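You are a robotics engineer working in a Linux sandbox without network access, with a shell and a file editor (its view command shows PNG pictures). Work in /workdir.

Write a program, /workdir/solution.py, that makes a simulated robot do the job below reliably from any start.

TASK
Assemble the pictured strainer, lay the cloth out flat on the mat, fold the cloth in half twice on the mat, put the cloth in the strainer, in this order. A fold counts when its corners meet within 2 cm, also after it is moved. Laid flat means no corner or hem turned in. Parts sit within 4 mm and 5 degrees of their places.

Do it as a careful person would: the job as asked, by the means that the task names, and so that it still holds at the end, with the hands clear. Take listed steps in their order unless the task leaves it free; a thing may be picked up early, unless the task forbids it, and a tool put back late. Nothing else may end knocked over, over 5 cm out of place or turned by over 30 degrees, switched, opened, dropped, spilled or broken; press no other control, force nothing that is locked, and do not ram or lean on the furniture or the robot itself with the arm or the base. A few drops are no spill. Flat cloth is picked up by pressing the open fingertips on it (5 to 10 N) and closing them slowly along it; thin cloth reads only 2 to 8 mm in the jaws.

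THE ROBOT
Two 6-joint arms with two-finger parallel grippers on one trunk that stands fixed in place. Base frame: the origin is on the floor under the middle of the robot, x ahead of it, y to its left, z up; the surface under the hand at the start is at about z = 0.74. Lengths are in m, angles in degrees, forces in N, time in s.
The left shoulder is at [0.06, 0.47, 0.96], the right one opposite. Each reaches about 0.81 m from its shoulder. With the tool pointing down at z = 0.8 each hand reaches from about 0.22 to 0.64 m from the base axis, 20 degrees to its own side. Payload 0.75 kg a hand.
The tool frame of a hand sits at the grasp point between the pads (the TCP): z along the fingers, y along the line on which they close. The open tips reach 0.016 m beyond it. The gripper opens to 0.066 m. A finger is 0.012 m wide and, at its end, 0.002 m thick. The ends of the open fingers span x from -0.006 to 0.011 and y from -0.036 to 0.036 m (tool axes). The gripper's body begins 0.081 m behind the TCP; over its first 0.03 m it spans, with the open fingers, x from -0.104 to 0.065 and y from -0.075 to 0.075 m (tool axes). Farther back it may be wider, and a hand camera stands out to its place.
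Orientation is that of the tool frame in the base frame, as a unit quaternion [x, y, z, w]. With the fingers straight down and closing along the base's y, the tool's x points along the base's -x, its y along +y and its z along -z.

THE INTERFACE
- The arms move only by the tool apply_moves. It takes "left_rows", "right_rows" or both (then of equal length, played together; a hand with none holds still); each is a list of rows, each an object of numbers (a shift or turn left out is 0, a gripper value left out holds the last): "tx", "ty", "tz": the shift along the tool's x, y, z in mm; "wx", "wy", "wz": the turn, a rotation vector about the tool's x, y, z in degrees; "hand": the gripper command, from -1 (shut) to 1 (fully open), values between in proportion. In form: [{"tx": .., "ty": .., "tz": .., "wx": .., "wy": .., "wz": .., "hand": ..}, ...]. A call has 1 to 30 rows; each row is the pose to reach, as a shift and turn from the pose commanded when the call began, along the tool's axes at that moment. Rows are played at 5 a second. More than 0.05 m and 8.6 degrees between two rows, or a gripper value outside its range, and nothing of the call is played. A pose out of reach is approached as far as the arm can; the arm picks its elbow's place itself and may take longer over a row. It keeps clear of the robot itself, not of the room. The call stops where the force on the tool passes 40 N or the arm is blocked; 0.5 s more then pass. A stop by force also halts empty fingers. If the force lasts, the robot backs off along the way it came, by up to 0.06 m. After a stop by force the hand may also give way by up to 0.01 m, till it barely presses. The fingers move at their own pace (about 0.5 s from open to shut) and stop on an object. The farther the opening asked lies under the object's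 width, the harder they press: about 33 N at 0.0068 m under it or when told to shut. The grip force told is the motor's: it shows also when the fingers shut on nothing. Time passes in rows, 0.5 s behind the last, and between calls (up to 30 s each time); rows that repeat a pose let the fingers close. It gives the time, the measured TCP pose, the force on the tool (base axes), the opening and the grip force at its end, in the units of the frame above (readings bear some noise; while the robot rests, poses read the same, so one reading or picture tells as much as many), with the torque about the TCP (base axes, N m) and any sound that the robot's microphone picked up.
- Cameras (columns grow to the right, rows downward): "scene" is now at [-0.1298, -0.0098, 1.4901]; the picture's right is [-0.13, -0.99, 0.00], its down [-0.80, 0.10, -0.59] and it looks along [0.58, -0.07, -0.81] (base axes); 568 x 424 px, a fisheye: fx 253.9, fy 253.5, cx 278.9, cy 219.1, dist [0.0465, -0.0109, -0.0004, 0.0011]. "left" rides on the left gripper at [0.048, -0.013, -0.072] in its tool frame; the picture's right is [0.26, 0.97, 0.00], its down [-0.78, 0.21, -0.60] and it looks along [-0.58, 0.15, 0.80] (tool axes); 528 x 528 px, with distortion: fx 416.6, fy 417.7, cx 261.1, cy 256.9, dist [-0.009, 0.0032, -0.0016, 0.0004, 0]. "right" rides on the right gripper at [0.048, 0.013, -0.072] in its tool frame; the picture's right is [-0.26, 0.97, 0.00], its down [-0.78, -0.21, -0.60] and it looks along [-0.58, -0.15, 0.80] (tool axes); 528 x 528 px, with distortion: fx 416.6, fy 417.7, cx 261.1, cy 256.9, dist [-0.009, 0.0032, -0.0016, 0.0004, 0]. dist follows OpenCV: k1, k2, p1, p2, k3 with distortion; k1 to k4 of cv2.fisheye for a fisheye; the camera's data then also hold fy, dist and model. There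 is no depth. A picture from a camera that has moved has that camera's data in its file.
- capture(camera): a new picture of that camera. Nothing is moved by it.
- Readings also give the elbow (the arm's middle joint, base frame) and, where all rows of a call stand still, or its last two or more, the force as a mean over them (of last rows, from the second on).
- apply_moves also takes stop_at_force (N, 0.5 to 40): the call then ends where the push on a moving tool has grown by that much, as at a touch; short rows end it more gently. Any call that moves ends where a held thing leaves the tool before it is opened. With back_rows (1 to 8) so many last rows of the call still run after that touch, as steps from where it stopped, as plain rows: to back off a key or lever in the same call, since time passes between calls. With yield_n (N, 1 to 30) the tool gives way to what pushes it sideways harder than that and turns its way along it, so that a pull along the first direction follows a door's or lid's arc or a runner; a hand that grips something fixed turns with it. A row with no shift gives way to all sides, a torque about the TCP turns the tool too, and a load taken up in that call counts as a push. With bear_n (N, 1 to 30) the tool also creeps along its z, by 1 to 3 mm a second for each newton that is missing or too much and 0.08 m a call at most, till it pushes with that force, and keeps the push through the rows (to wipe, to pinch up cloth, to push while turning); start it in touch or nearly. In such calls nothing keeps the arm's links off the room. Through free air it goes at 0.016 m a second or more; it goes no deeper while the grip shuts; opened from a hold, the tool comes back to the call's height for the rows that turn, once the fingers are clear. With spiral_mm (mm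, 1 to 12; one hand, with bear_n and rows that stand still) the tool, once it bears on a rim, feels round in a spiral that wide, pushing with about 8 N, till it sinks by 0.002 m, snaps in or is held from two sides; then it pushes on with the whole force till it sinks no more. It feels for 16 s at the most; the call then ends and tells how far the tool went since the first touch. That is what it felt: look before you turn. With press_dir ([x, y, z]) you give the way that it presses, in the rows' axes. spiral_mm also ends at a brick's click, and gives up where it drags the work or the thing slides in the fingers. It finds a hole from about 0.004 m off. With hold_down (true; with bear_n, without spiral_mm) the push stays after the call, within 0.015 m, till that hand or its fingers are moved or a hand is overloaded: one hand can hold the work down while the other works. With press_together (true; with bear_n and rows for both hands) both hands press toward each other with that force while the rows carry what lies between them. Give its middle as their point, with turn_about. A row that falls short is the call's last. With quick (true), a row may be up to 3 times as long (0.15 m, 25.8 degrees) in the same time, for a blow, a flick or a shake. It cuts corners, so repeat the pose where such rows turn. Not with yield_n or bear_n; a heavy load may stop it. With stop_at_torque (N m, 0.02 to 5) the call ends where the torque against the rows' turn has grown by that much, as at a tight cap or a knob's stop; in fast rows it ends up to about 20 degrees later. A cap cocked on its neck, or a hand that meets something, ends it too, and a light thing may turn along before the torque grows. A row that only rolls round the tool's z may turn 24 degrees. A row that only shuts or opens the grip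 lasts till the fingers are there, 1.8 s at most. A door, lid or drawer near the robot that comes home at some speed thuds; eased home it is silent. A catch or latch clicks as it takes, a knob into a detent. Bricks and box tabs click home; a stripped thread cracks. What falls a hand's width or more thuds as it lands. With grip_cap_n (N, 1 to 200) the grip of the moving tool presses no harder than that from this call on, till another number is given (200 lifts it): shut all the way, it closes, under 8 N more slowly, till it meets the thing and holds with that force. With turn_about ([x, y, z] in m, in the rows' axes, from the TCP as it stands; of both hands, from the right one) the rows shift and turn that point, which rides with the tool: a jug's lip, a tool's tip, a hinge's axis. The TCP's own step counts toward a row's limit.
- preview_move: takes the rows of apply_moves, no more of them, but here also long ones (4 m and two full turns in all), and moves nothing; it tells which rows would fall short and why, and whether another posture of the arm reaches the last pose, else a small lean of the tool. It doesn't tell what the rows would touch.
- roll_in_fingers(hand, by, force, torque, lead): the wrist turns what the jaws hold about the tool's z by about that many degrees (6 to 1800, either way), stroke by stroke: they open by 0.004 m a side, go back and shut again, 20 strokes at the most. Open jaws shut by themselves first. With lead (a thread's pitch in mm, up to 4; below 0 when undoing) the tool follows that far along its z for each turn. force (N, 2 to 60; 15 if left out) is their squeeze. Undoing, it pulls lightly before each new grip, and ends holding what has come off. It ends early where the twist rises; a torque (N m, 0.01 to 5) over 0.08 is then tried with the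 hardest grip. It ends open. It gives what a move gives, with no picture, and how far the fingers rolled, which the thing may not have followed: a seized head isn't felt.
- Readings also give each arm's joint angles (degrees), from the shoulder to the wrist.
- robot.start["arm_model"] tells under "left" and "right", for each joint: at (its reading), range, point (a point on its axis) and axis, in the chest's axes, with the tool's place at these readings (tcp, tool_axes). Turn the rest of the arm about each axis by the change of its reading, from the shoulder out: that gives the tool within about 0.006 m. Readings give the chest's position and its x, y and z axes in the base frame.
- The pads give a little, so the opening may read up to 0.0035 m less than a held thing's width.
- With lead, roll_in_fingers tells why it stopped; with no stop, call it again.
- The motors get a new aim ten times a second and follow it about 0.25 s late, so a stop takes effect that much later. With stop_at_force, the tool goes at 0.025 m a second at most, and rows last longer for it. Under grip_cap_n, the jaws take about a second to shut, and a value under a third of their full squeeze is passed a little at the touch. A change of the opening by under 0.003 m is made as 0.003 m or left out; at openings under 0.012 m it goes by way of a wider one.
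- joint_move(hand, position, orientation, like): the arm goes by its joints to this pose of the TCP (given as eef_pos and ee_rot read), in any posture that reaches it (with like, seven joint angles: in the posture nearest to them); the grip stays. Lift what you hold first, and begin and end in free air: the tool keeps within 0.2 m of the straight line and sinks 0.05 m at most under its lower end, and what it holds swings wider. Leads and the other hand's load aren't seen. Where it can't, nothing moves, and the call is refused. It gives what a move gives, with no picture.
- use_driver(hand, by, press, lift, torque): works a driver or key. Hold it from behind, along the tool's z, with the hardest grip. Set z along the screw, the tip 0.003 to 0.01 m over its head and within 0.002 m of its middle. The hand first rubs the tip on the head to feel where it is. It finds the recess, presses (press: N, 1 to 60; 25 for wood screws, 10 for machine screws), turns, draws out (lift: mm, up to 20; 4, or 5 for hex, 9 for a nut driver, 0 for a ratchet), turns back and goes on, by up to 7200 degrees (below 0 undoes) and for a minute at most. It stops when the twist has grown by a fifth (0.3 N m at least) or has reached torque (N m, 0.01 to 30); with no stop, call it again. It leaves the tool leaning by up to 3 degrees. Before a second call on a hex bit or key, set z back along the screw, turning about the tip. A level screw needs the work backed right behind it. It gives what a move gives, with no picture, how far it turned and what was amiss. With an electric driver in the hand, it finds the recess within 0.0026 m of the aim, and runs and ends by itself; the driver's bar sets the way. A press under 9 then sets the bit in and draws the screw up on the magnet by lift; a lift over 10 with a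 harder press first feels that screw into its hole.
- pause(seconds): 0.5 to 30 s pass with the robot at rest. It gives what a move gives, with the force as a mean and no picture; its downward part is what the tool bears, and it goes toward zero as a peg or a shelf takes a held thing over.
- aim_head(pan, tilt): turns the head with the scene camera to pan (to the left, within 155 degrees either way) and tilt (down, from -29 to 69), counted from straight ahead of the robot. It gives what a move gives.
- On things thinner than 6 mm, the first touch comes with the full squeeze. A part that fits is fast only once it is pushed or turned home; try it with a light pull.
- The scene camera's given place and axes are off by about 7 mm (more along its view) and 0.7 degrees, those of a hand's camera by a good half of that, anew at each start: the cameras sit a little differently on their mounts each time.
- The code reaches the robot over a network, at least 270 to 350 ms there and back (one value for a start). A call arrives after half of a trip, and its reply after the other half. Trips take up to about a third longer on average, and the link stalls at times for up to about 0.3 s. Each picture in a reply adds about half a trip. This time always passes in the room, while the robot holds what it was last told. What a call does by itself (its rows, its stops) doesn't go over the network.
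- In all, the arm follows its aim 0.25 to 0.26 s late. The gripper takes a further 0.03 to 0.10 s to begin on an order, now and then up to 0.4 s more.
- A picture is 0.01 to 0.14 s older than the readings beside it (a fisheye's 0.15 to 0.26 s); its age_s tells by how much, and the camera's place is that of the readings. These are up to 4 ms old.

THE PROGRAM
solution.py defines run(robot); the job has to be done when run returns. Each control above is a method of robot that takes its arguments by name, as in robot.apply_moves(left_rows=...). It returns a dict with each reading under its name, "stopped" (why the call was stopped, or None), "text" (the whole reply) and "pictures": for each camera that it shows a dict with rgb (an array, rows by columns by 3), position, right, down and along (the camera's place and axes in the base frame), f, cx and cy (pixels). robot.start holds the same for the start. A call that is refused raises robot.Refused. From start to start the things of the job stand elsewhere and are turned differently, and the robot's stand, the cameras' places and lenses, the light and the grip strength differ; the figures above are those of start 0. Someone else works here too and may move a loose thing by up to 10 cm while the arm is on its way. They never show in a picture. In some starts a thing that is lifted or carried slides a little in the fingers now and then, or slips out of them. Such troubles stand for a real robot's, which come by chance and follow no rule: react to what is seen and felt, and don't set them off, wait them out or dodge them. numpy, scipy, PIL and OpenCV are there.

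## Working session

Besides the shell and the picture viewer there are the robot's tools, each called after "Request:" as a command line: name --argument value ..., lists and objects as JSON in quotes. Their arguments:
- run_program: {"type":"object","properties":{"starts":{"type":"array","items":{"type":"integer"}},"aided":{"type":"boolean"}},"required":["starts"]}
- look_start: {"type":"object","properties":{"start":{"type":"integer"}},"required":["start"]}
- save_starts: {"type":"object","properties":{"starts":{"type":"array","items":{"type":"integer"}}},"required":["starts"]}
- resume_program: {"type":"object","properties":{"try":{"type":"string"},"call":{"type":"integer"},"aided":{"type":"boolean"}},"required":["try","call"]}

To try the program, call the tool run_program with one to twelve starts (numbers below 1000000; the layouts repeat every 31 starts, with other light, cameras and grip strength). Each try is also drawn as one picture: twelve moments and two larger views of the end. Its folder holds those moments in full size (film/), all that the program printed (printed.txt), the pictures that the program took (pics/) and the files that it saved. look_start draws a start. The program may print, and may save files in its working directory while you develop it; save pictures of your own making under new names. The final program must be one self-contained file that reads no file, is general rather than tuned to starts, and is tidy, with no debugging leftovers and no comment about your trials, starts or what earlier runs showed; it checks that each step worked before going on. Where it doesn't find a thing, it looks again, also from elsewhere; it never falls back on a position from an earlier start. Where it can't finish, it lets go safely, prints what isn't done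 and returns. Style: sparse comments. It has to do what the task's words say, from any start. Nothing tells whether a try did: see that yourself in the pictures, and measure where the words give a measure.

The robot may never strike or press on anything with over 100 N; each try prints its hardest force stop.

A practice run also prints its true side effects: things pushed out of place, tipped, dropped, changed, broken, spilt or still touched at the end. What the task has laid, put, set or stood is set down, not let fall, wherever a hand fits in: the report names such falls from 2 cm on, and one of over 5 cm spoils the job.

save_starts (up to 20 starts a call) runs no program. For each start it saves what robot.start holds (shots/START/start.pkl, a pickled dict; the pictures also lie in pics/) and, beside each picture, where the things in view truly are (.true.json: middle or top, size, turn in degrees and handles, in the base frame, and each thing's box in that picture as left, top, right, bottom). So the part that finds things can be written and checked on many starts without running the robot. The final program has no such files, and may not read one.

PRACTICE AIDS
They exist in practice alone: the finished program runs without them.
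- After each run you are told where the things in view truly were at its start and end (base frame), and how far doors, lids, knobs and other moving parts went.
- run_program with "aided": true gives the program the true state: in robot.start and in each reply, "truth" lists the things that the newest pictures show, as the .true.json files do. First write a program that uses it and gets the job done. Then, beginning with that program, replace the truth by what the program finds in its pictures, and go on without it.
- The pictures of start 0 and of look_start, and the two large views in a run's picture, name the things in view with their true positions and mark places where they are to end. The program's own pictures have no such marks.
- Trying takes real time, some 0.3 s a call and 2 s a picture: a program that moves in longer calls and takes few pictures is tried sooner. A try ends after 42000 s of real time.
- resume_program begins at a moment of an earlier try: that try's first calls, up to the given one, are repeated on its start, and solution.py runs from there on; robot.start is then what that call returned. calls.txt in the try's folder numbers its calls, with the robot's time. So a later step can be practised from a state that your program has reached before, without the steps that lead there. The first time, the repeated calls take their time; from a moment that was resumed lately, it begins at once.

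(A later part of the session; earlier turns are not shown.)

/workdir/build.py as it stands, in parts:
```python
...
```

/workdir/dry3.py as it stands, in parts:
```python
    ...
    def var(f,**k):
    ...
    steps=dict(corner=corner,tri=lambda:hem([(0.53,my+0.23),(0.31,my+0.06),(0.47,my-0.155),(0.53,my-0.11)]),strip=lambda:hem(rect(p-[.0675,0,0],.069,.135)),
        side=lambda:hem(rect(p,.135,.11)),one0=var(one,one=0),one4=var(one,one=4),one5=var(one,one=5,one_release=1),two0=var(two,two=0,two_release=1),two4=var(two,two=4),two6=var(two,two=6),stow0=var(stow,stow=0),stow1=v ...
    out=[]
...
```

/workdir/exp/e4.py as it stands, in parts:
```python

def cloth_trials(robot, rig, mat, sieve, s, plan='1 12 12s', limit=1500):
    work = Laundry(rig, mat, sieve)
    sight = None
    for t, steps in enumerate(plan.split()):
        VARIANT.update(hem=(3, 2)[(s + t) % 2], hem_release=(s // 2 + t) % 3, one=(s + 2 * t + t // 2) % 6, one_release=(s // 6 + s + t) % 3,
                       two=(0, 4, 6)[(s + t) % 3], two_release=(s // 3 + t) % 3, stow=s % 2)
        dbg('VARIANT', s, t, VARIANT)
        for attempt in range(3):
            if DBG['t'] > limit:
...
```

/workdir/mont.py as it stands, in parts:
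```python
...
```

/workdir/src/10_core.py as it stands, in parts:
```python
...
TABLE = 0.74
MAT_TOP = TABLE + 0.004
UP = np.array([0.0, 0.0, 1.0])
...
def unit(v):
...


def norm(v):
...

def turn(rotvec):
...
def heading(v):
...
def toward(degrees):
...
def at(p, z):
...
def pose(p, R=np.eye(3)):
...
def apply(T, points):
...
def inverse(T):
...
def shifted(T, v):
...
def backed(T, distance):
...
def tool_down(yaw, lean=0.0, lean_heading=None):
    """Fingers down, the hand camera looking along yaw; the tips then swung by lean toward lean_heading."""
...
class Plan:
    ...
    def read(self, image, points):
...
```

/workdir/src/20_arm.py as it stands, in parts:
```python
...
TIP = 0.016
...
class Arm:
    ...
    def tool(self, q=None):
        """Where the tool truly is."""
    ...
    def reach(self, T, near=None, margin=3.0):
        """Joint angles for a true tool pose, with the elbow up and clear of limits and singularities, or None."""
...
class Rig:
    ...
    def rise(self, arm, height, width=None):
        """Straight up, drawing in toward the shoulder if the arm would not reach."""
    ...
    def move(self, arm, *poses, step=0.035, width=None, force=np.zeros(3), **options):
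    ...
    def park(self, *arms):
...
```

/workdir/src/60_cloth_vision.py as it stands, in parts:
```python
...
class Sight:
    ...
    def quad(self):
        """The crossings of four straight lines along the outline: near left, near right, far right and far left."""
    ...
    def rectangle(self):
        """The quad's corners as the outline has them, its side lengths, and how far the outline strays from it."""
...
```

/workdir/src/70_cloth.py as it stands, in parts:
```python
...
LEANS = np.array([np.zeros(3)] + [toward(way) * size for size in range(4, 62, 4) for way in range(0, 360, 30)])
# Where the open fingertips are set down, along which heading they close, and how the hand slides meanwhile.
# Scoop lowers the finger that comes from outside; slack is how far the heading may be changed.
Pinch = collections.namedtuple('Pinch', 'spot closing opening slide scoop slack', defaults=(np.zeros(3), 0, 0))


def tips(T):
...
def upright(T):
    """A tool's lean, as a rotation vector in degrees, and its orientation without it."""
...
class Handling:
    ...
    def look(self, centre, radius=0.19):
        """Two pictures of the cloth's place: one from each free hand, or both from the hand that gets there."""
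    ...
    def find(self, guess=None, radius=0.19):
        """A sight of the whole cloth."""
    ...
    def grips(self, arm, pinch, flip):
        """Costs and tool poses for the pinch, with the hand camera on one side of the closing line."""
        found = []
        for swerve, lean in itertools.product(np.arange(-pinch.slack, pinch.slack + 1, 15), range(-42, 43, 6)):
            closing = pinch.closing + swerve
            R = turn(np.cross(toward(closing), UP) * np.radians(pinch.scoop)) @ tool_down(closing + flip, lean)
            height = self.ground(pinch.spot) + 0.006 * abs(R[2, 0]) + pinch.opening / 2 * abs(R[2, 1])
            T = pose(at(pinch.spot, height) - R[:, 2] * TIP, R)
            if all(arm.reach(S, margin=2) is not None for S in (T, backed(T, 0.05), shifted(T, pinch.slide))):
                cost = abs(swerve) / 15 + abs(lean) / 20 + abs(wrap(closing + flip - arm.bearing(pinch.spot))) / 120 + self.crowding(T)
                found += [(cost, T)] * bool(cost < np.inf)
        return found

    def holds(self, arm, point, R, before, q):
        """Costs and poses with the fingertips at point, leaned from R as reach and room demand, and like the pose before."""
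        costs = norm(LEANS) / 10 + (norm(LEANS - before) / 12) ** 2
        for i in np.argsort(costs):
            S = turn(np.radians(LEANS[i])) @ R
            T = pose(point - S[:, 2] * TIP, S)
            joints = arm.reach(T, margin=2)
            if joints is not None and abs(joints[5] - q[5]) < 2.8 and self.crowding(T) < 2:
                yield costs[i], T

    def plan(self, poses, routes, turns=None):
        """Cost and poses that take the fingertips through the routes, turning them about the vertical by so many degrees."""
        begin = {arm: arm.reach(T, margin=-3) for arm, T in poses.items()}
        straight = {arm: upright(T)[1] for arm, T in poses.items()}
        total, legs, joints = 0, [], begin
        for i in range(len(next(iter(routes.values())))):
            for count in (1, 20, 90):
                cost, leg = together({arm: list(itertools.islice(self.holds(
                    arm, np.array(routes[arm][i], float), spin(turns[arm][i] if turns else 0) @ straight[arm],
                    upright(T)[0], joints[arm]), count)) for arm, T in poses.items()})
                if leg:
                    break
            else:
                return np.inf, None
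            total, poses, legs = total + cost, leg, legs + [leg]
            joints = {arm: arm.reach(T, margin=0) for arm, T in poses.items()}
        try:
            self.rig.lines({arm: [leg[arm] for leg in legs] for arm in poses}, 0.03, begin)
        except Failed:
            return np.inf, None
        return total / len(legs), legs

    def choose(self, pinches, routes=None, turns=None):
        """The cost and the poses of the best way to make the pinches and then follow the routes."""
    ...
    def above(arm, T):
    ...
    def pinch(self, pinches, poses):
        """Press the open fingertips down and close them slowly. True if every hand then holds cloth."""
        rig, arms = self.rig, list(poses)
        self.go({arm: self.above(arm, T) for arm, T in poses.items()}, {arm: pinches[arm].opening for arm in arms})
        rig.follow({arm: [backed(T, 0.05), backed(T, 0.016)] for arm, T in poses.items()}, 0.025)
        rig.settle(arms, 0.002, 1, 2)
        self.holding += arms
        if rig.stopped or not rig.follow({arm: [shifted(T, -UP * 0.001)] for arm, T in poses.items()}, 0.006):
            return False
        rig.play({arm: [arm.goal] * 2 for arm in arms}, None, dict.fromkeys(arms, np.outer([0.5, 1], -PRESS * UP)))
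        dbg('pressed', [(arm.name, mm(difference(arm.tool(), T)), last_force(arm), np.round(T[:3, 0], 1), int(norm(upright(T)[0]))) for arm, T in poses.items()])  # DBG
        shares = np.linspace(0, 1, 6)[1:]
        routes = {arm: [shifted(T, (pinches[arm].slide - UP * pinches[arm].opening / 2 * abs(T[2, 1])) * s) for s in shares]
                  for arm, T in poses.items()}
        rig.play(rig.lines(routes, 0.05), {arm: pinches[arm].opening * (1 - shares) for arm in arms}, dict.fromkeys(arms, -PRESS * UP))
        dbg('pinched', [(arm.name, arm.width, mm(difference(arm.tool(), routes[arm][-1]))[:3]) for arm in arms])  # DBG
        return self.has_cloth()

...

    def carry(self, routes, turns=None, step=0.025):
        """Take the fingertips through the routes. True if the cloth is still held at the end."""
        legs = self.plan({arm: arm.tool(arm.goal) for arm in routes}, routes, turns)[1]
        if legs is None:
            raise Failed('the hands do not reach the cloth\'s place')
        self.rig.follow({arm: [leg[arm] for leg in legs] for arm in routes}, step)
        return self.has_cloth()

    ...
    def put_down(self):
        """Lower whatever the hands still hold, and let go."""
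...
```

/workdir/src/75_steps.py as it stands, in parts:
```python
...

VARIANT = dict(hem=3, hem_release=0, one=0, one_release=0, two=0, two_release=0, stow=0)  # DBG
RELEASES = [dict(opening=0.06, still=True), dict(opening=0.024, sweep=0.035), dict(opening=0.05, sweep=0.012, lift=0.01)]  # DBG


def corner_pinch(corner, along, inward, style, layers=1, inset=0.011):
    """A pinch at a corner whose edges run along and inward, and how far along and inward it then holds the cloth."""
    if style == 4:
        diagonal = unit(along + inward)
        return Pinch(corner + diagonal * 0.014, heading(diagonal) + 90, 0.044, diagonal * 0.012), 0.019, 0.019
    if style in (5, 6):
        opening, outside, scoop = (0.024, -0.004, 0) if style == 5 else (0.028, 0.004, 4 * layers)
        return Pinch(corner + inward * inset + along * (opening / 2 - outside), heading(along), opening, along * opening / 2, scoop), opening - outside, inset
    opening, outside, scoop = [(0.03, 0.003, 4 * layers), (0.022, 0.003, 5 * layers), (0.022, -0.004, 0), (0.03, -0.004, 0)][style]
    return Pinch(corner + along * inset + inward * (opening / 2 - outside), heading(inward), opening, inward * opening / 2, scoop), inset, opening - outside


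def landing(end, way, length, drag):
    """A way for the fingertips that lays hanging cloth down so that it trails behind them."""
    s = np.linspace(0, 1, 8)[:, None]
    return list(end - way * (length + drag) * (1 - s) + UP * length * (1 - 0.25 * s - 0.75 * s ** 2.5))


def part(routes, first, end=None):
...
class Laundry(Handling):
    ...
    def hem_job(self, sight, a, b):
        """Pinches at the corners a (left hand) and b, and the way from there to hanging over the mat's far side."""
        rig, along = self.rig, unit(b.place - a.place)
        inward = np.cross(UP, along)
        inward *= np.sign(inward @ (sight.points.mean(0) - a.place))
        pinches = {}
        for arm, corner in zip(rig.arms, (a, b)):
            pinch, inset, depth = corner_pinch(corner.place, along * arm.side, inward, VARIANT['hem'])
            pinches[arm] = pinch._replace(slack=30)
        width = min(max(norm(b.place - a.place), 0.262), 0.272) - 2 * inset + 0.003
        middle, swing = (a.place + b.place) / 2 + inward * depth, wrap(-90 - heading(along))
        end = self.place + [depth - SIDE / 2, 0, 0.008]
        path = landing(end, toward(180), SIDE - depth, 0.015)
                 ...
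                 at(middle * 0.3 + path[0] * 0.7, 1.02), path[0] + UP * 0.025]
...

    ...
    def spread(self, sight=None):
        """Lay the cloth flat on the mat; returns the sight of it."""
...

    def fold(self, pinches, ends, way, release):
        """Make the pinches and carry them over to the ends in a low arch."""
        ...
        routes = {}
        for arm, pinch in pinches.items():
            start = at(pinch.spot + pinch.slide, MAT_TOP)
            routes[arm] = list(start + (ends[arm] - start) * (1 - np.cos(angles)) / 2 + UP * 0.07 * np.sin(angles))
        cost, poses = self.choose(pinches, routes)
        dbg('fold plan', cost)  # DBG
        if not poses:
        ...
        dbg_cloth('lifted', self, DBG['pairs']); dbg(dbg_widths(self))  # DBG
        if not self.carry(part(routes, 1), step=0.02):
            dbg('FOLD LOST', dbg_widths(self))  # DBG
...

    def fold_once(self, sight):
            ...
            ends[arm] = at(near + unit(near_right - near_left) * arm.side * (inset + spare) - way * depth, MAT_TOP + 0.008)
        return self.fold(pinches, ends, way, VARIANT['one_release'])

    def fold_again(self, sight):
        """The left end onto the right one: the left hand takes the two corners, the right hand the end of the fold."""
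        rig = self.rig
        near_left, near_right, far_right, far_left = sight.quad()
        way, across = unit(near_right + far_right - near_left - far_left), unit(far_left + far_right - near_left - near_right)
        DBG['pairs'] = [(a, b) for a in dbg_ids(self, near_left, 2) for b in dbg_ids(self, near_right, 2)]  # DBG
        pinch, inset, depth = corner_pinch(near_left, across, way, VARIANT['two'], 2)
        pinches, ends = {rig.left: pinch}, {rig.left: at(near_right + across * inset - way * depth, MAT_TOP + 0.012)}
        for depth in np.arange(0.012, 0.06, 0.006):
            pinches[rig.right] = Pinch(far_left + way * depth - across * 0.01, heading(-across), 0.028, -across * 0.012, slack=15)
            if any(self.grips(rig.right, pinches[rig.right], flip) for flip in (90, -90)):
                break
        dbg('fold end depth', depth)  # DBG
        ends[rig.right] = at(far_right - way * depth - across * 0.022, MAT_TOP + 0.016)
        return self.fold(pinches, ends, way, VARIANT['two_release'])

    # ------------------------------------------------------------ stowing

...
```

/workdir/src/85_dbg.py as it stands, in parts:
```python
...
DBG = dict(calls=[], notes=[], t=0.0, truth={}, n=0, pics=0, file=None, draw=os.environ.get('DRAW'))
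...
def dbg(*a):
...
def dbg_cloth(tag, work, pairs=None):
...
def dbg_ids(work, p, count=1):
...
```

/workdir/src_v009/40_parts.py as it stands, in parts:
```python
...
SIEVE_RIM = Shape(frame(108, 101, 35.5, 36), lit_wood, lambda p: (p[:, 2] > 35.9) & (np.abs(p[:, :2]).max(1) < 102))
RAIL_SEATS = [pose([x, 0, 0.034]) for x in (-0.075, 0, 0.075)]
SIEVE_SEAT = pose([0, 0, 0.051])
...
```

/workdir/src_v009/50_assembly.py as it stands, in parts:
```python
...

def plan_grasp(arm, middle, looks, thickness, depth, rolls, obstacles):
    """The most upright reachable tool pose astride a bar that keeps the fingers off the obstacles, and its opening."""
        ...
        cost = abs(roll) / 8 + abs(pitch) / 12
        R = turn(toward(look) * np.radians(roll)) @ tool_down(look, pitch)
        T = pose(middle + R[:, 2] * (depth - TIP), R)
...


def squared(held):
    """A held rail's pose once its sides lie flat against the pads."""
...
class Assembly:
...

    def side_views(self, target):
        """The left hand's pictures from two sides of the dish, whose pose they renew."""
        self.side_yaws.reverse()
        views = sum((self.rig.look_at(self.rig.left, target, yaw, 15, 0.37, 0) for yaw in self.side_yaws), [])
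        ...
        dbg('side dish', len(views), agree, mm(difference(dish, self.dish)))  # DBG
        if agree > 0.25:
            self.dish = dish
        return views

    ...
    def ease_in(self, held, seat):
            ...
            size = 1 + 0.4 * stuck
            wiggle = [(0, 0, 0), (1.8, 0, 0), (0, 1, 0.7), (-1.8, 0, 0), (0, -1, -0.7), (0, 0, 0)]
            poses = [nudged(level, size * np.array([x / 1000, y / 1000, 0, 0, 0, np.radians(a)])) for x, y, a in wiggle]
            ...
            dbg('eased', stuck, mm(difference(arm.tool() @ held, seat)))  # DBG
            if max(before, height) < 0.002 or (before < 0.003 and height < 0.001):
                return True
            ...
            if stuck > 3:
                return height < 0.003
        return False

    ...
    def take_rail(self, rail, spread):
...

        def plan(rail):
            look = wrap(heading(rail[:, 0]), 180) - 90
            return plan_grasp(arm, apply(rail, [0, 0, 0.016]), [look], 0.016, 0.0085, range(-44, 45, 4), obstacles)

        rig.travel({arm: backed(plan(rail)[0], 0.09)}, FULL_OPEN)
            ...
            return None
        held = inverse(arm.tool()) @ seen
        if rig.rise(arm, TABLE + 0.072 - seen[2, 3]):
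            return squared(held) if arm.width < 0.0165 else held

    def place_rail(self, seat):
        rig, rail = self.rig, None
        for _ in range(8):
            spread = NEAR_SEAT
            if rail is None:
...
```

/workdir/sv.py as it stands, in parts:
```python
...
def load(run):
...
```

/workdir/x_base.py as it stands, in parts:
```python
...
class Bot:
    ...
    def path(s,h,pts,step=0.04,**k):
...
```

```bash
cd /workdir && python3 - <<'EOF'
import pickle,numpy as np
st,calls,notes=pickle.load(open('runs/009_start5/log.pkl','rb'))
n=0; prev=None
for c in calls:
    if isinstance(c[2],str): continue
    n+=1
    out=[(t.get('centre'),t.get('yaw'),t.get('tilt'),t.get('size')) for t in c[2].get('truth') or [] if t['name'] in('bearer rail',) and t['centre'][0]<0.5]
    if 63<n<76 or 94<n<109: print(n,c[0],c[2].get('right_width'),c[2].get('right_eef_pos'),c[2].get('right_ft_force'),out)
EOF
python3 pv.py 4 0.75 -r 009_start5:25,26,30,31
```

```text
64 apply_moves 0.0154 [0.3225, -0.3728, 0.8166] [0.1, 0.6, -0.4] [([0.322, -0.374, 0.812], -90.0, 2, [0.272, 0.016, 0.034])]
65 apply_moves 0.015 [0.3226, -0.3718, 0.8083] [-1.4, -1.0, 0.7] [([0.322, -0.372, 0.804], -90.0, 1, [0.272, 0.016, 0.034])]
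66 apply_moves 0.015 [0.3224, -0.3727, 0.8046] [-1.5, -0.6, -0.6] [([0.322, -0.373, 0.8], -90.0, 1, [0.272, 0.016, 0.034])]
67 apply_moves 0.015 [0.3227, -0.3722, 0.8012] [-1.3, -0.1, 1.0] [([0.322, -0.373, 0.797], -90.0, 2, [0.272, 0.016, 0.034])]
68 apply_moves 0.015 [0.3231, -0.3718, 0.7994] [-1.9, -1.8, 6.9] [([0.323, -0.372, 0.795], -90.0, 2, [0.272, 0.016, 0.034])]
69 apply_moves 0.015 [0.3234, -0.3719, 0.7992] [-5.8, -2.5, 17.5] [([0.323, -0.372, 0.795], -90.0, 2, [0.272, 0.016, 0.034])]
70 apply_moves 0.015 [0.3236, -0.3717, 0.7991] [-4.5, -2.3, 12.1] [([0.323, -0.372, 0.795], -90.0, 2, [0.272, 0.016, 0.034])]
71 apply_moves 0.015 [0.3231, -0.3721, 0.799] [-4.7, -1.3, 11.2] [([0.323, -0.372, 0.795], -90.0, 2, [0.272, 0.016, 0.034])]
72 apply_moves 0.0301 [0.3227, -0.3726, 0.7965] [-0.4, -0.7, 0.9] [([0.323, -0.372, 0.795], -90.0, 2, [0.272, 0.016, 0.034])]
73 apply_moves 0.0301 [0.3234, -0.3722, 0.8379] [-0.5, 0.6, -1.5] [([0.323, -0.372, 0.795], -90.0, 2, [0.272, 0.016, 0.034])]
74 apply_moves 0.0659 [0.3225, -0.3728, 0.9071] [0.0, -1.1, -1.4] [([0.323, -0.372, 0.795], -90.0, 2, [0.272, 0.016, 0.034])]
75 apply_moves 0.0659 [0.3229, -0.3727, 0.908] [0.4, -0.9, -1.6] [([0.323, -0.372, 0.795], -90.0, 2, [0.272, 0.016, 0.034])]
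95 apply_moves 0.015 [0.3235, -0.3724, 0.8181] [2.4, 0.1, -2.1] [([0.324, -0.374, 0.813], -90.0, 0, [0.272, 0.016, 0.034])]
96 apply_moves 0.015 [0.3222, -0.3729, 0.8179] [2.4, 0.4, -1.6] [([0.322, -0.374, 0.813], -90.0, 0, [0.272, 0.016, 0.034])]
97 apply_moves 0.015 [0.3203, -0.3732, 0.8089] [-2.6, -0.4, 0.3] [([0.32, -0.374, 0.804], -90.0, 0, [0.272, 0.016, 0.034])]
98 apply_moves 0.015 [0.3202, -0.3726, 0.8039] [-3.0, -0.2, 0.8] [([0.32, -0.374, 0.799], -90.0, 0, [0.272, 0.016, 0.034])]
99 apply_moves 0.015 [0.3218, -0.3725, 0.8032] [-6.1, -2.4, 15.4] [([0.321, -0.373, 0.799], -90.0, 2, [0.272, 0.016, 0.034])]
100 apply_moves 0.0154 [0.3219, -0.3725, 0.803] [-5.4, -1.9, 17.3] [([0.322, -0.373, 0.799], -90.0, 2, [0.272, 0.016, 0.034])]
101 apply_moves 0.0154 [0.3219, -0.3724, 0.8019] [-5.3, -2.1, 15.6] [([0.322, -0.373, 0.799], -90.0, 4, [0.272, 0.016, 0.034])]
102 apply_moves 0.0154 [0.322, -0.3721, 0.8006] [-4.8, -3.8, 15.2] [([0.322, -0.373, 0.798], -90.0, 5, [0.272, 0.016, 0.034])]
103 apply_moves 0.0154 [0.3222, -0.3723, 0.7992] [-5.5, -2.2, 13.3] [([0.322, -0.373, 0.798], -90.0, 5, [0.272, 0.016, 0.034])]
104 apply_moves 0.015 [0.3223, -0.3723, 0.7982] [-2.6, -3.3, 7.7] [([0.323, -0.373, 0.798], -90.0, 7, [0.272, 0.016, 0.034])]
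105 apply_moves 0.0301 [0.3209, -0.3713, 0.7967] [-0.8, -1.4, 1.2] [([0.324, -0.373, 0.794], -90.0, 50, [0.272, 0.016, 0.034])]
106 apply_moves 0.0301 [0.321, -0.3734, 0.835] [-0.5, -0.3, -3.1] [([0.324, -0.373, 0.794], -90.0, 49, [0.272, 0.016, 0.034])]
107 apply_moves 0.0659 [0.3222, -0.3735, 0.9069] [0.1, -0.4, -0.7] [([0.324, -0.373, 0.794], -90.0, 49, [0.272, 0.016, 0.034])]
108 apply_moves 0.0659 [0.3222, -0.3735, 0.9074] [0.4, -0.1, -2.1] [([0.324, -0.373, 0.794], -90.0, 49, [0.272, 0.016, 0.034])]
```

View /workdir/v/a.png

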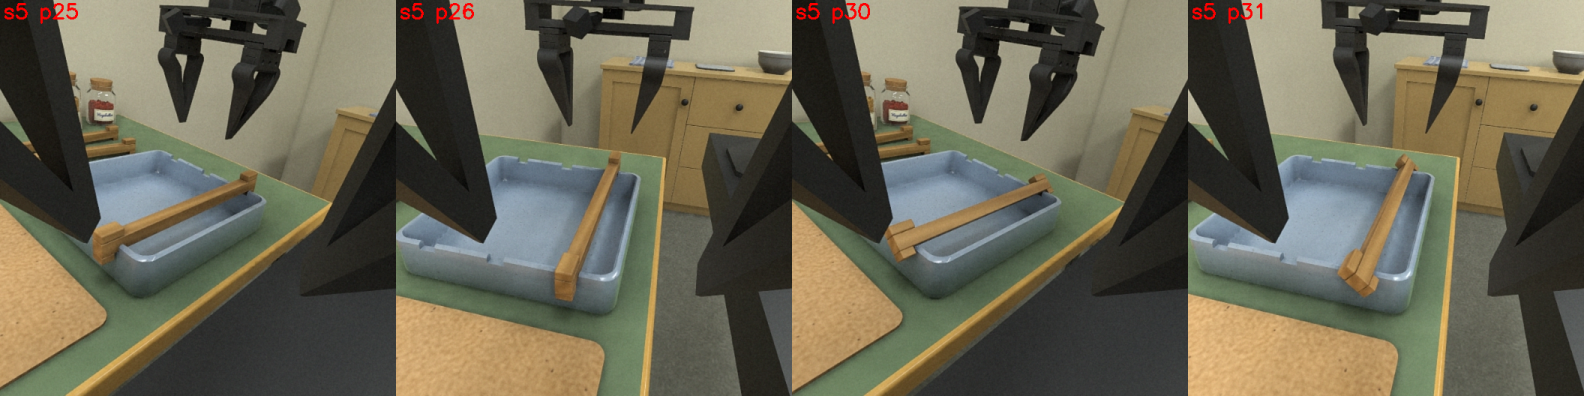

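```bash
cd /workdir && python3 - <<'EOF'
import pickle,glob,numpy as np,os
for d in sorted(glob.glob('runs/00[4-9]_start*')):
    if not os.path.exists(d+'/log.pkl'): continue
    try: L=pickle.load(open(d+'/log.pkl','rb'))
    except Exception as e: continue
    if len(L)!=3: continue
    calls=[c for c in L[1] if not isinstance(c[2],str)]
    for i,c in enumerate(calls):
        s=c[2].get('stopped')
        if s and 'left the tool' in s:
            h='left' if 'left hand' in s else 'right'
            prev=[x for x in calls[:i] if h+'_width' in x[2]][-1][2]
            # first call of this hold
            j=i-1
            while j>0 and calls[j][2].get(h+'_width',0)<0.021: j-=1
            g=[x for x in calls[j+1:i] if h+'_width' in x[2]]
            after=[(t['name'][:5],t.get('centre'),t.get('tilt')) for t in (calls[min(i+1,len(calls)-1)][2].get('truth') or []) if t['name'] in ('bearer rail','strainer') and np.linalg.norm(np.array(t['centre'][:2])-c[2][h+'_eef_pos'][:2])<0.14 ][:2] if prev[h+'_width']>0.005 else ''
            print(d[5:],i,h,'w',prev[h+'_width'],'grasp at',g[0][2][h+'_eef_pos'] if g else None,'slip at',c[2][h+'_eef_pos'],'dt',round(c[2]['time_s']-g[0][2]['time_s'],1) if g else None,after)
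EOF
```

```text
008_start1 164 right w 0.0063 grasp at [0.2813, 0.0515, 0.7723] slip at [0.2806, 0.0515, 0.858] dt 1.7 [('strai', [0.384, 0.047, 0.762], 0)]
008_start10 55 right w 0.015 grasp at [0.5538, -0.3771, 0.7634] slip at [0.5524, -0.377, 0.8328] dt 1.7 [('beare', [0.543, -0.38, 0.757], 0), ('beare', [0.626, -0.403, 0.757], 0)]
008_start10 221 right w 0.0154 grasp at [0.6256, -0.4031, 0.7638] slip at [0.6199, -0.4034, 0.8348] dt 2.9 [('beare', [0.588, -0.411, 0.748], 90), ('beare', [0.718, -0.412, 0.757], 0)]
008_start11 156 left w 0.0065 grasp at [0.3721, 0.492, 0.7715] slip at [0.3854, 0.1031, 0.8141] dt 6.0 [('strai', [0.387, 0.044, 0.762], 0)]
009_start1 54 right w 0.0152 grasp at [0.5583, -0.251, 0.7631] slip at [0.5567, -0.2513, 0.8316] dt 1.7 [('beare', [0.554, -0.252, 0.757], 0), ('beare', [0.633, -0.25, 0.757], 0)]
009_start2 284 left w 0.0331 grasp at None slip at [0.5561, 0.2556, 0.7558] dt None []
009_start4 291 left w 0.0 grasp at [0.3692, 0.1611, 0.7619] slip at [0.3732, 0.1461, 0.8021] dt 1.4 
009_start8 187 left w 0.0065 grasp at [0.3798, 0.0555, 0.7769] slip at [0.3901, 0.0889, 0.8092] dt 2.5 [('strai', [0.387, -0.019, 0.762], 0)]
009_start8 286 right w 0.007 grasp at [0.3518, 0.0766, 0.7634] slip at [0.3446, 0.0918, 0.8292] dt 2.1 []
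```

```bash
cd /workdir && for s in 0 1 2 3 4 6 7 8 9 11; do grep -E "eased|inspect" runs/009_start$s/dbg.txt | python3 -c "
import sys,re
out=[];cur=[]
for l in sys.stdin:
    v=re.findall(r'\[([^\]]*)\]',l)[1].split()
    if 'eased' in l: cur.append(v[2])
    else: out.append(','.join(cur)+' -> '+'/'.join(v[:3])); cur=[]
print($s,' | '.join(out))"; done
```

```text
0 11.7,8.2,5.3,2.1,0.7 -> 1.3/0.1/-0.3 | 12.4,9.4,6.,2.7,-0. -> 1.4/0.1/-0.7
1 12.5,9.5,5.9,3.,0.9 -> 1.9/0.9/-0.9 | 11.2,7.6,3.4,0.6,0.7 -> 0.8/1.6/0.1 | 13.6,12.5,10.6,9.,8.4,7.2,7.1,6.,5.,2.7,0.8 -> 0.4/0.9/-0.4 | 12.2,8.8,5.7,6.,6.1,5.5,3.4,0.8,0.5 -> -1.4/-0.4/-0.1
2 12.7,10.5,8.6,6.6,5.4,5.4,5.5,5.3,5.4,11.1,7.8,5.3,3.6,1.1,1.3 -> 1.1/1./0. | 12.5,10.5,9.2,7.5,6.,5.6,5.6,5.6,5.4,13.2,11.,7.9,5.1,2.6,1.6,0. -> 1.4/1.1/-0.1 | 11.7,8.2,5.1,1.3,0.2 -> 0.9/0.8/0.1 | 11.6,9.,6.3,3.9,0.5,0.3 -> 0.7/-0.5/0.2
3 12.3,10.4,7.8,7.3,4.8,3.3,3.3,3.2,3.2,3.1,12.8,9.,5.3,1.7,-1.5 -> 1.2/0.2/-0.5 | 13.7,9.8,7.7,5.3,2.1,-0.1 -> 1.9/-0.3/-1. | 12.8,9.3,6.3,5.,4.3,4.2,4.2,3.6,13.1,10.2,8.2,5.6,3.7,2.,-0.3 -> 1.5/-1.8/-0.9 | 12.7,8.5,6.7,4.1,0.3,0.2 -> 0.5/-0.7/-0.3
4 12.4,9.,5.5,2.4,-0.2 -> 1.4/0.6/-1.1 | 13.,9.9,7.5,4.8,2.5,0. -> 0.8/-0.7/-1.1 | 10.7,7.3,3.4,0.2,-0.1 -> 1.6/-0.4/-0.8 | 12.8,8.7,5.,4.2,4.2,4.6,3.5,1.7,-0.9 -> -0.5/-0.7/-0.7
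6 11.8,7.8,4.5,3.4,3.3,3.2,3.2,1.1,-1. -> 1.2/0.7/-0.8 | 12.,7.9,7.8,7.7,7.7,7.5,11.8,8.1,4.7,1.5,-0.9 -> 1.1/-1./-0.6 | 10.9,7.5,4.,0.3,-0.3 -> 1./0.6/-0.1 | 11.4,7.1,3.1,0.1,-0.6 -> 0.1/-0.3/0.
7 12.1,9.6,7.2,4.8,2.4,0.2 -> 1.2/0.7/0.3 | 12.1,9.6,7.,2.7,0.5 -> 1.6/1.3/-1.2 | 13.2,12.2,9.,6.9,6.4,4.9,3.3,2.1,0.6 -> -0.1/-0.6/0.2 | 10.7,7.1,5.,1.1,-0.3 -> -1.3/-0./-0.2
8 11.8,8.3,5.4,2.8,-0.3 -> 0.9/1.4/-0.3 | 12.7,10.1,8.2,6.2,3.8,1.8,-0.4 -> 1.3/1.3/-0.4 | 11.7,7.4,4.5,2.2,-0.7 -> -0.3/1.9/0.3 | 12.3,7.6,4.2,4.2,4.6,4.6,4.3,10.5,8.,4.4,0.4,-0.4 -> -0.1/0.9/-0.2
9 12.5,9.1,6.7,4.4,2.8,2.8,2.8,2.7,2.7 -> 1.1/2.1/3. | 12.4,9.1,5.8,3.3,0.2,-0.9 -> -0./1.4/-0.2 | 12.7,9.4,6.7,3.3,0.1,0. -> 1.9/-0.3/-0.8 | 11.7,7.5,4.8,1.4,-0.8 -> 0.5/0.9/-0.8 | 12.8,9.8,6.2,3.2,2.3,2.4,2.6,2.8 -> 2.1/0.4/3. | 13.8,11.3,9.2,7.2,4.6,2.4,0.1 -> -0.1/-0.4/-0.5
11 12.1,8.4,4.1,1.,0.3 -> 1.4/1.1/0.3 | 11.5,8.4,5.,1.2,0.5 -> 1.5/1.1/-0.3 | 15.6,13.7,11.4,10.1,8.9,8.4,6.4,5.4,4.4,4.2,4.2,4.1,4.4,13.,9.8,6.6,3.3,1.7,1.7 -> 1.6/0.3/0.1 | 12.6,10.,7.,3.9,1.5,0.1 -> 0.9/1.6/0.8 | 14.1,11.2,9.4,8.1,6.1,4.5,2.9,0.9 -> -0.4/-1.3/1.9 | 11.5,7.6,4.9,3.3,1.1,0.5 -> 0.3/-1.9/1.8 | 13.2,11.2,7.6,5.1,4.3,4.3,4.1,4.2,13.6,11.2,9.1,7.5,6.,4.8,4.8,4.9,4.9,4.8,14.7,12.3,9.8,7.5,6.1,4.3,2.6,0.2 -> -0.9/-1.5/0.9
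```

```bash
cd /workdir && python3 - <<'EOF'
import re
p='src/50_assembly.py'; s=open(p).read()
def rep(a,b):
    global s
    assert s.count(a)==1,(s.count(a),a); s=s.replace(a,b)
rep("def plan_grasp(arm, middle, looks, thickness, depth, rolls, obstacles):","def plan_grasp(arm, middle, looks, thickness, depth, rolls, obstacles, tilt=0):")
rep("R = turn(toward(look) * np.radians(roll)) @ tool_down(look, pitch)","R = turn(toward(look) * np.radians(tilt + roll)) @ tool_down(look, pitch)")
rep("""    def side_views(self, target):
        \"\"\"The left hand's pictures from two sides of the dish, whose pose they renew.\"\"\"
""","""    def side_views(self, target):
        \"\"\"The left hand's pictures from two sides of the dish. They renew its pose while no sieve hides its rim.\"\"\"
""")
rep("        if agree > 0.25:\n            self.dish = dish","        if agree > 0.25 and len(self.filled) < 3:\n            self.dish = dish")
rep("wiggle = [(0, 0, 0), (1.8, 0, 0), (0, 1, 0.7), (-1.8, 0, 0), (0, -1, -0.7), (0, 0, 0)]","wiggle = [(0, 0, 0), (1.8, 0, 0), (0, 1.4, 0.7), (-1.8, 0, 0), (0, -1.4, -0.7), (0, 0, 0)]")
rep("if max(before, height) < 0.002 or (before < 0.003 and height < 0.001):","if max(before, height) < 0.0017 or (before < 0.003 and height < 0.001):")
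rep("                return height < 0.003\n","                return height < 0.0018\n")
rep("""            return plan_grasp(arm, apply(rail, [0, 0, 0.016]), [look], 0.016, 0.0085, range(-44, 45, 4), obstacles)
""","""            tilt = np.degrees(np.arctan2(np.cross(UP, rail[:3, 2]) @ toward(look), rail[2, 2]))
            return plan_grasp(arm, apply(rail, [0, 0, 0.016]), [look], 0.016, 0.0085, range(-44, 45, 4), obstacles, 0.6 * tilt)
""")
rep("""        held = inverse(arm.tool()) @ seen
        if rig.rise(arm, TABLE + 0.072 - seen[2, 3]):
            return squared(held) if arm.width < 0.0165 else held
""","""        held = inverse(arm.tool()) @ seen
        if arm.width > 0.0165 and grasp[2, 2] > -0.9:
            # Caught by its edges at a slant: stand it where the hand can take it from above.
            nearer = shifted(grasp, [min(0, max(self.dish[0, 3] + 0.27 - seen[0, 3], -0.08)), 0, 0])
            rig.move(arm, shifted(grasp, UP * 0.008), shifted(nearer, UP * 0.008), nearer, step=0.01)
        elif rig.rise(arm, TABLE + 0.072 - seen[2, 3]):
            return squared(held) if arm.width < 0.0165 else held
""")
open(p,'w').write(s)
p='src/40_parts.py'; s=open(p).read()
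rep("RAIL_SEATS = [pose([x, 0, 0.034]) for x in (-0.075, 0, 0.075)]","RAIL_SEATS = [pose([x + 0.0012, 0.0006, 0.034]) for x in (-0.075, 0, 0.075)]")
open(p,'w').write(s)

p='src/70_cloth.py'; s=open(p).read()
rep("""# Where the open fingertips are set down, along which heading they close, and how the hand slides meanwhile.
# Scoop lowers the finger that comes from outside; slack is how far the heading may be changed.
Pinch = collections.namedtuple('Pinch', 'spot closing opening slide scoop slack', defaults=(np.zeros(3), 0, 0))
""","""# The open fingertips close along a heading and meet at the spot, while the hand slides that way by so much.
# Scoop lowers the finger that comes from outside; slack is how far the heading may be changed.
Pinch = collections.namedtuple('Pinch', 'spot closing opening slide scoop slack', defaults=(0, 0, 0))
""")
rep("""            T = pose(at(pinch.spot, height) - R[:, 2] * TIP, R)
            if all(arm.reach(S, margin=2) is not None for S in (T, backed(T, 0.05), shifted(T, pinch.slide))):
""","""            end = pose(at(pinch.spot, height) - R[:, 2] * TIP, R)
            T = shifted(end, -toward(closing) * pinch.slide)
            if all(arm.reach(S, margin=2) is not None for S in (T, backed(T, 0.05), end)):
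""")
rep("""    def holds(self, arm, point, R, before, q):
        \"\"\"Costs and poses with the fingertips at point, leaned from R as reach and room demand, and like the pose before.\"\"\"
        costs = norm(LEANS) / 10 + (norm(LEANS - before) / 12) ** 2
""","""    def holds(self, arm, point, R, lean, before, q):
        \"\"\"Costs and poses with the fingertips at point, leaned from R as wanted or as reach and room demand.\"\"\"
        costs = norm(LEANS - lean) / 10 + (norm(LEANS - before) / 12) ** 2
""")
rep("def plan(self, poses, routes, turns=None):","def plan(self, poses, routes, turns=None, lean=0):")
rep("                    upright(T)[0], joints[arm]), count))","                    lean, upright(T)[0], joints[arm]), count))")
rep("shifted(T, (pinches[arm].slide - UP * pinches[arm].opening / 2 * abs(T[2, 1])) * s)","shifted(T, at(pinches[arm].spot - tips(T), -pinches[arm].opening / 2 * abs(T[2, 1])) * s)")
rep("def carry(self, routes, turns=None, step=0.025):","def carry(self, routes, turns=None, step=0.025, lean=0):")
rep("legs = self.plan({arm: arm.tool(arm.goal) for arm in routes}, routes, turns)[1]","legs = self.plan({arm: arm.tool(arm.goal) for arm in routes}, routes, turns, lean)[1]")
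open(p,'w').write(s)

p='src/75_steps.py'; s=open(p).read()
a=s.index("def corner_pinch("); b=s.index("def landing(")
s=s[:a]+'''# How far along and inward the cloth is held (mm), the closing's angle from inward, opening, slide and scoop.
STYLES = [(20, 20, 45, 22, 11, 0), (20, 20, 45, 22, 11, 3), (18, 18, 45, 30, 15, 4), (12, 25, 0, 22, 11, 2), (25, 12, 90, 22, 11, 2), (14, 14, 45, 24, 12, 4),
          (20, 20, 45, 36, 18, 6), (14, 26, 0, 32, 16, 8), (14, 14, 135, 50, 0, 0), (22, 22, 45, 26, 13, 3), (11, 26, 0, 22, 11, 0), (11, 34, 0, 30, 15, 0)]


def corner_pinch(corner, along, inward, style):
    """A pinch at a corner whose edges run along and inward, and how far along and inward it then holds the cloth."""
    inset, depth, angle, opening, slide, scoop = STYLES[style]
    closing = heading(inward * np.cos(np.radians(angle)) + along * np.sin(np.radians(angle)))
    return Pinch(corner + (along * inset + inward * depth) / 1000, closing, opening / 1000, slide / 1000, scoop, 45), inset / 1000, depth / 1000


'''+s[b:]
rep("RELEASES = [dict(opening=0.06, still=True), dict(opening=0.024, sweep=0.035), dict(opening=0.05, sweep=0.012, lift=0.01)]","RELEASES = [dict(opening=0.06, still=True), dict(opening=0.024, sweep=0.035), dict(opening=0.05, sweep=0.012, lift=0.01), dict(opening=0.02, sweep=0.03, lift=0.005)]")
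rep("            pinches[arm] = pinch._replace(slack=30)\n","            pinches[arm] = pinch\n")
rep("start = at(pinch.spot + pinch.slide, MAT_TOP)","start = at(pinch.spot, MAT_TOP)")
rep("        if not self.carry(part(routes, 1), step=0.02):","        if not self.carry(part(routes, 1), step=0.02, lean=np.cross(-way, UP) * 45 * (release == 3)):")
a=s.index("    def fold(self"); b=s.index("        dbg('fold plan'")
s=s[:a]+'''    def fold_job(self, pinches, ends):
        """The cost, poses and routes for making the pinches and carrying them over to the ends in a low arch."""
        angles = np.radians(np.arange(20, 181, 20))[:, None]
        routes = {}
        for arm, pinch in pinches.items():
            start = at(pinch.spot, MAT_TOP)
            routes[arm] = list(start + (ends[arm] - start) * (1 - np.cos(angles)) / 2 + UP * 0.07 * np.sin(angles))
        return self.choose(pinches, routes) + (pinches, routes)

    def fold(self, job, way, release):
        cost, poses, pinches, routes = job
        ends = {arm: route[-1] for arm, route in routes.items()}  # DBG
'''+s[b:]
rep("return self.fold(pinches, ends, way, VARIANT['one_release'])","return self.fold(self.fold_job(pinches, ends), way, VARIANT['one_release'])")
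a=s.index("    def fold_again("); b=s.index("    # ------------------------------------------------------------ stowing")
s=s[:a]+'''    def fold_again(self, sight):
        """The left end onto the right one: one hand takes the two corners, the other the end of the fold."""
        near_left, near_right, far_right, far_left = sight.quad()
        way, across = unit(near_right + far_right - near_left - far_left), unit(far_left + far_right - near_left - near_right)
        DBG['pairs'] = [(a, b) for a in dbg_ids(self, near_left, 2) for b in dbg_ids(self, near_right, 2)]  # DBG
        corners, inset, depth = corner_pinch(near_left, across, way, VARIANT['two'])
        end, best = at(near_right + across * inset - way * depth, MAT_TOP + 0.012), (np.inf, None, None, None)
        for (near, far), depth in itertools.product(itertools.permutations(self.rig.arms), (0.014, 0.024, 0.034, 0.044)):
            if depth * 100 < best[0]:
                crease = Pinch(far_left + way * depth - across * 0.022, heading(-across), 0.028, 0.012, 0, 30)
                job = self.fold_job({near: corners, far: crease}, {near: end, far: at(far_right - way * depth - across * 0.022, MAT_TOP + 0.016)})
                dbg('fold two', near.name, depth, job[0])  # DBG
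                best = min(best, (job[0] + depth * 100,) + job[1:], key=lambda b: b[0])
        return self.fold(best, way, VARIANT['two_release'])

'''+s[b:]
a=s.index("def cloth_trials(")
s=s[:a]+'''def cloth_trials(robot, rig, mat, sieve, s, plan='1 12 12 12s', limit=1900):
    work = Laundry(rig, mat, sieve)
    sight = None

    def attempt(step):
        try:
            done = step(sight)
        except Failed as e:
            dbg('TROUBLE', e); done = False
        if work.holding:
            work.put_down()
        return done

    for t, steps in enumerate(plan.split()):
        k = s * 4 + t
        VARIANT.update(hem=(10, 11, 1)[k % 3], hem_release=(k // 3) % 3, one=(k + k // 6) % 6, one_release=(k + k // 4) % 4,
                       two=6 + (k + k // 4) % 4, two_release=(k + k // 16) % 4, stow=s % 2)
        dbg('VARIANT', s, t, VARIANT)
        for _ in range(3):
            if DBG['t'] > limit:
                return
            sight = work.spread(sight)
            dbg_cloth('FLAT', work)
            done = attempt(work.fold_once)
            sight = work.find(work.place - [0.06 * done, 0, 0], 0.17 if done else 0.19)
            if done:
                break
            VARIANT['one'] = (VARIANT['one'] + 1) % 6; dbg('VARIANT', s, t, VARIANT)
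        q, sides, stray = sight.rectangle()
        dbg_cloth('FOLD1', work, DBG['pairs']); dbg('strip', sight.area, np.round(sides * 1000), stray)
        if '2' in steps and sight.area < 0.6:
            done = attempt(work.fold_again)
            sight = work.find(work.place - [0.06, 0.06 * done, 0], 0.14 if done else 0.19)
            q, sides, stray = sight.rectangle()
            dbg_cloth('FOLD2', work, DBG['pairs']); dbg('square', done, sight.area, np.round(sides * 1000), stray)
            if ('s' in steps or DBG['t'] > limit - 150) and sight.area < 0.36:
                done = attempt(work.stow)
                sight = work.look(sieve[:3, 3], 0.13)
                dbg_cloth('STOWED', work, []); dbg(done, sight.area)
                break
    rig.park()
'''
rep("VARIANT = dict(hem=3,","VARIANT = dict(hem=10,")
rep("two=0, two_release","two=6, two_release")
open(p,'w').write(s)
s=open('dry3.py').read()
rep("one0=var(one,one=0),one4=var(one,one=4),one5=var(one,one=5,one_release=1),two0=var(two,two=0,two_release=1),two4=var(two,two=4),two6=var(two,two=6)","one2=var(one,one=2,one_release=3),one3=var(one,one=3,one_release=0),one4=var(one,one=4,one_release=1),two6=var(two,two=6,two_release=3),two7=var(two,two=7,two_release=1),two8=var(two,two=8)")
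open('dry3.py','w').write(s)
EOF
python3 build.py exp/e4.py && timeout 570 python3 dry3.py one2 one3 one4 two6 two7 two8 tri
```

```text
-0.05 tri True rows 118 cpu 2.2 {'jump': 0.216, 'gap': 0.01}
-0.05 one4 FAILED the hands do not reach across the cloth rows 28 cpu 0.3 {'jump': 0.197, 'gap': 0.011}
-0.05 two6 True rows 83 cpu 5.2 {'jump': 0.284, 'gap': 0.008}
0 tri True rows 115 cpu 1.9 {'jump': 0.145, 'gap': 0.02}
0 one4 FAILED the hands do not reach across the cloth rows 27 cpu 0.2 {'jump': 0.214, 'gap': 0.011}
0 two6 True rows 88 cpu 4.5 {'jump': 0.21, 'gap': 0.006}
0.05 tri True rows 116 cpu 2.2 {'jump': 0.19, 'gap': 0.02}
0.05 one4 FAILED the hands do not reach across the cloth rows 19 cpu 0.2 {'jump': 0.123, 'gap': 0.018}
0.05 two6 True rows 90 cpu 3.1 {'jump': 0.222, 'gap': 0.004}
0.1 tri True rows 122 cpu 1.8 {'jump': 0.274, 'gap': 0.024}
0.1 one4 FAILED the hands do not reach across the cloth rows 15 cpu 0.3 {'jump': 0.127, 'gap': 0.021}
0.1 two6 FAILED the hands do not reach across the cloth rows 3 cpu 0.5 {'jump': 0.146, 'gap': 0.024}Traceback (most recent call last):
  File "<stdin>", line 116, in <module>
ValueError: substring not found
```

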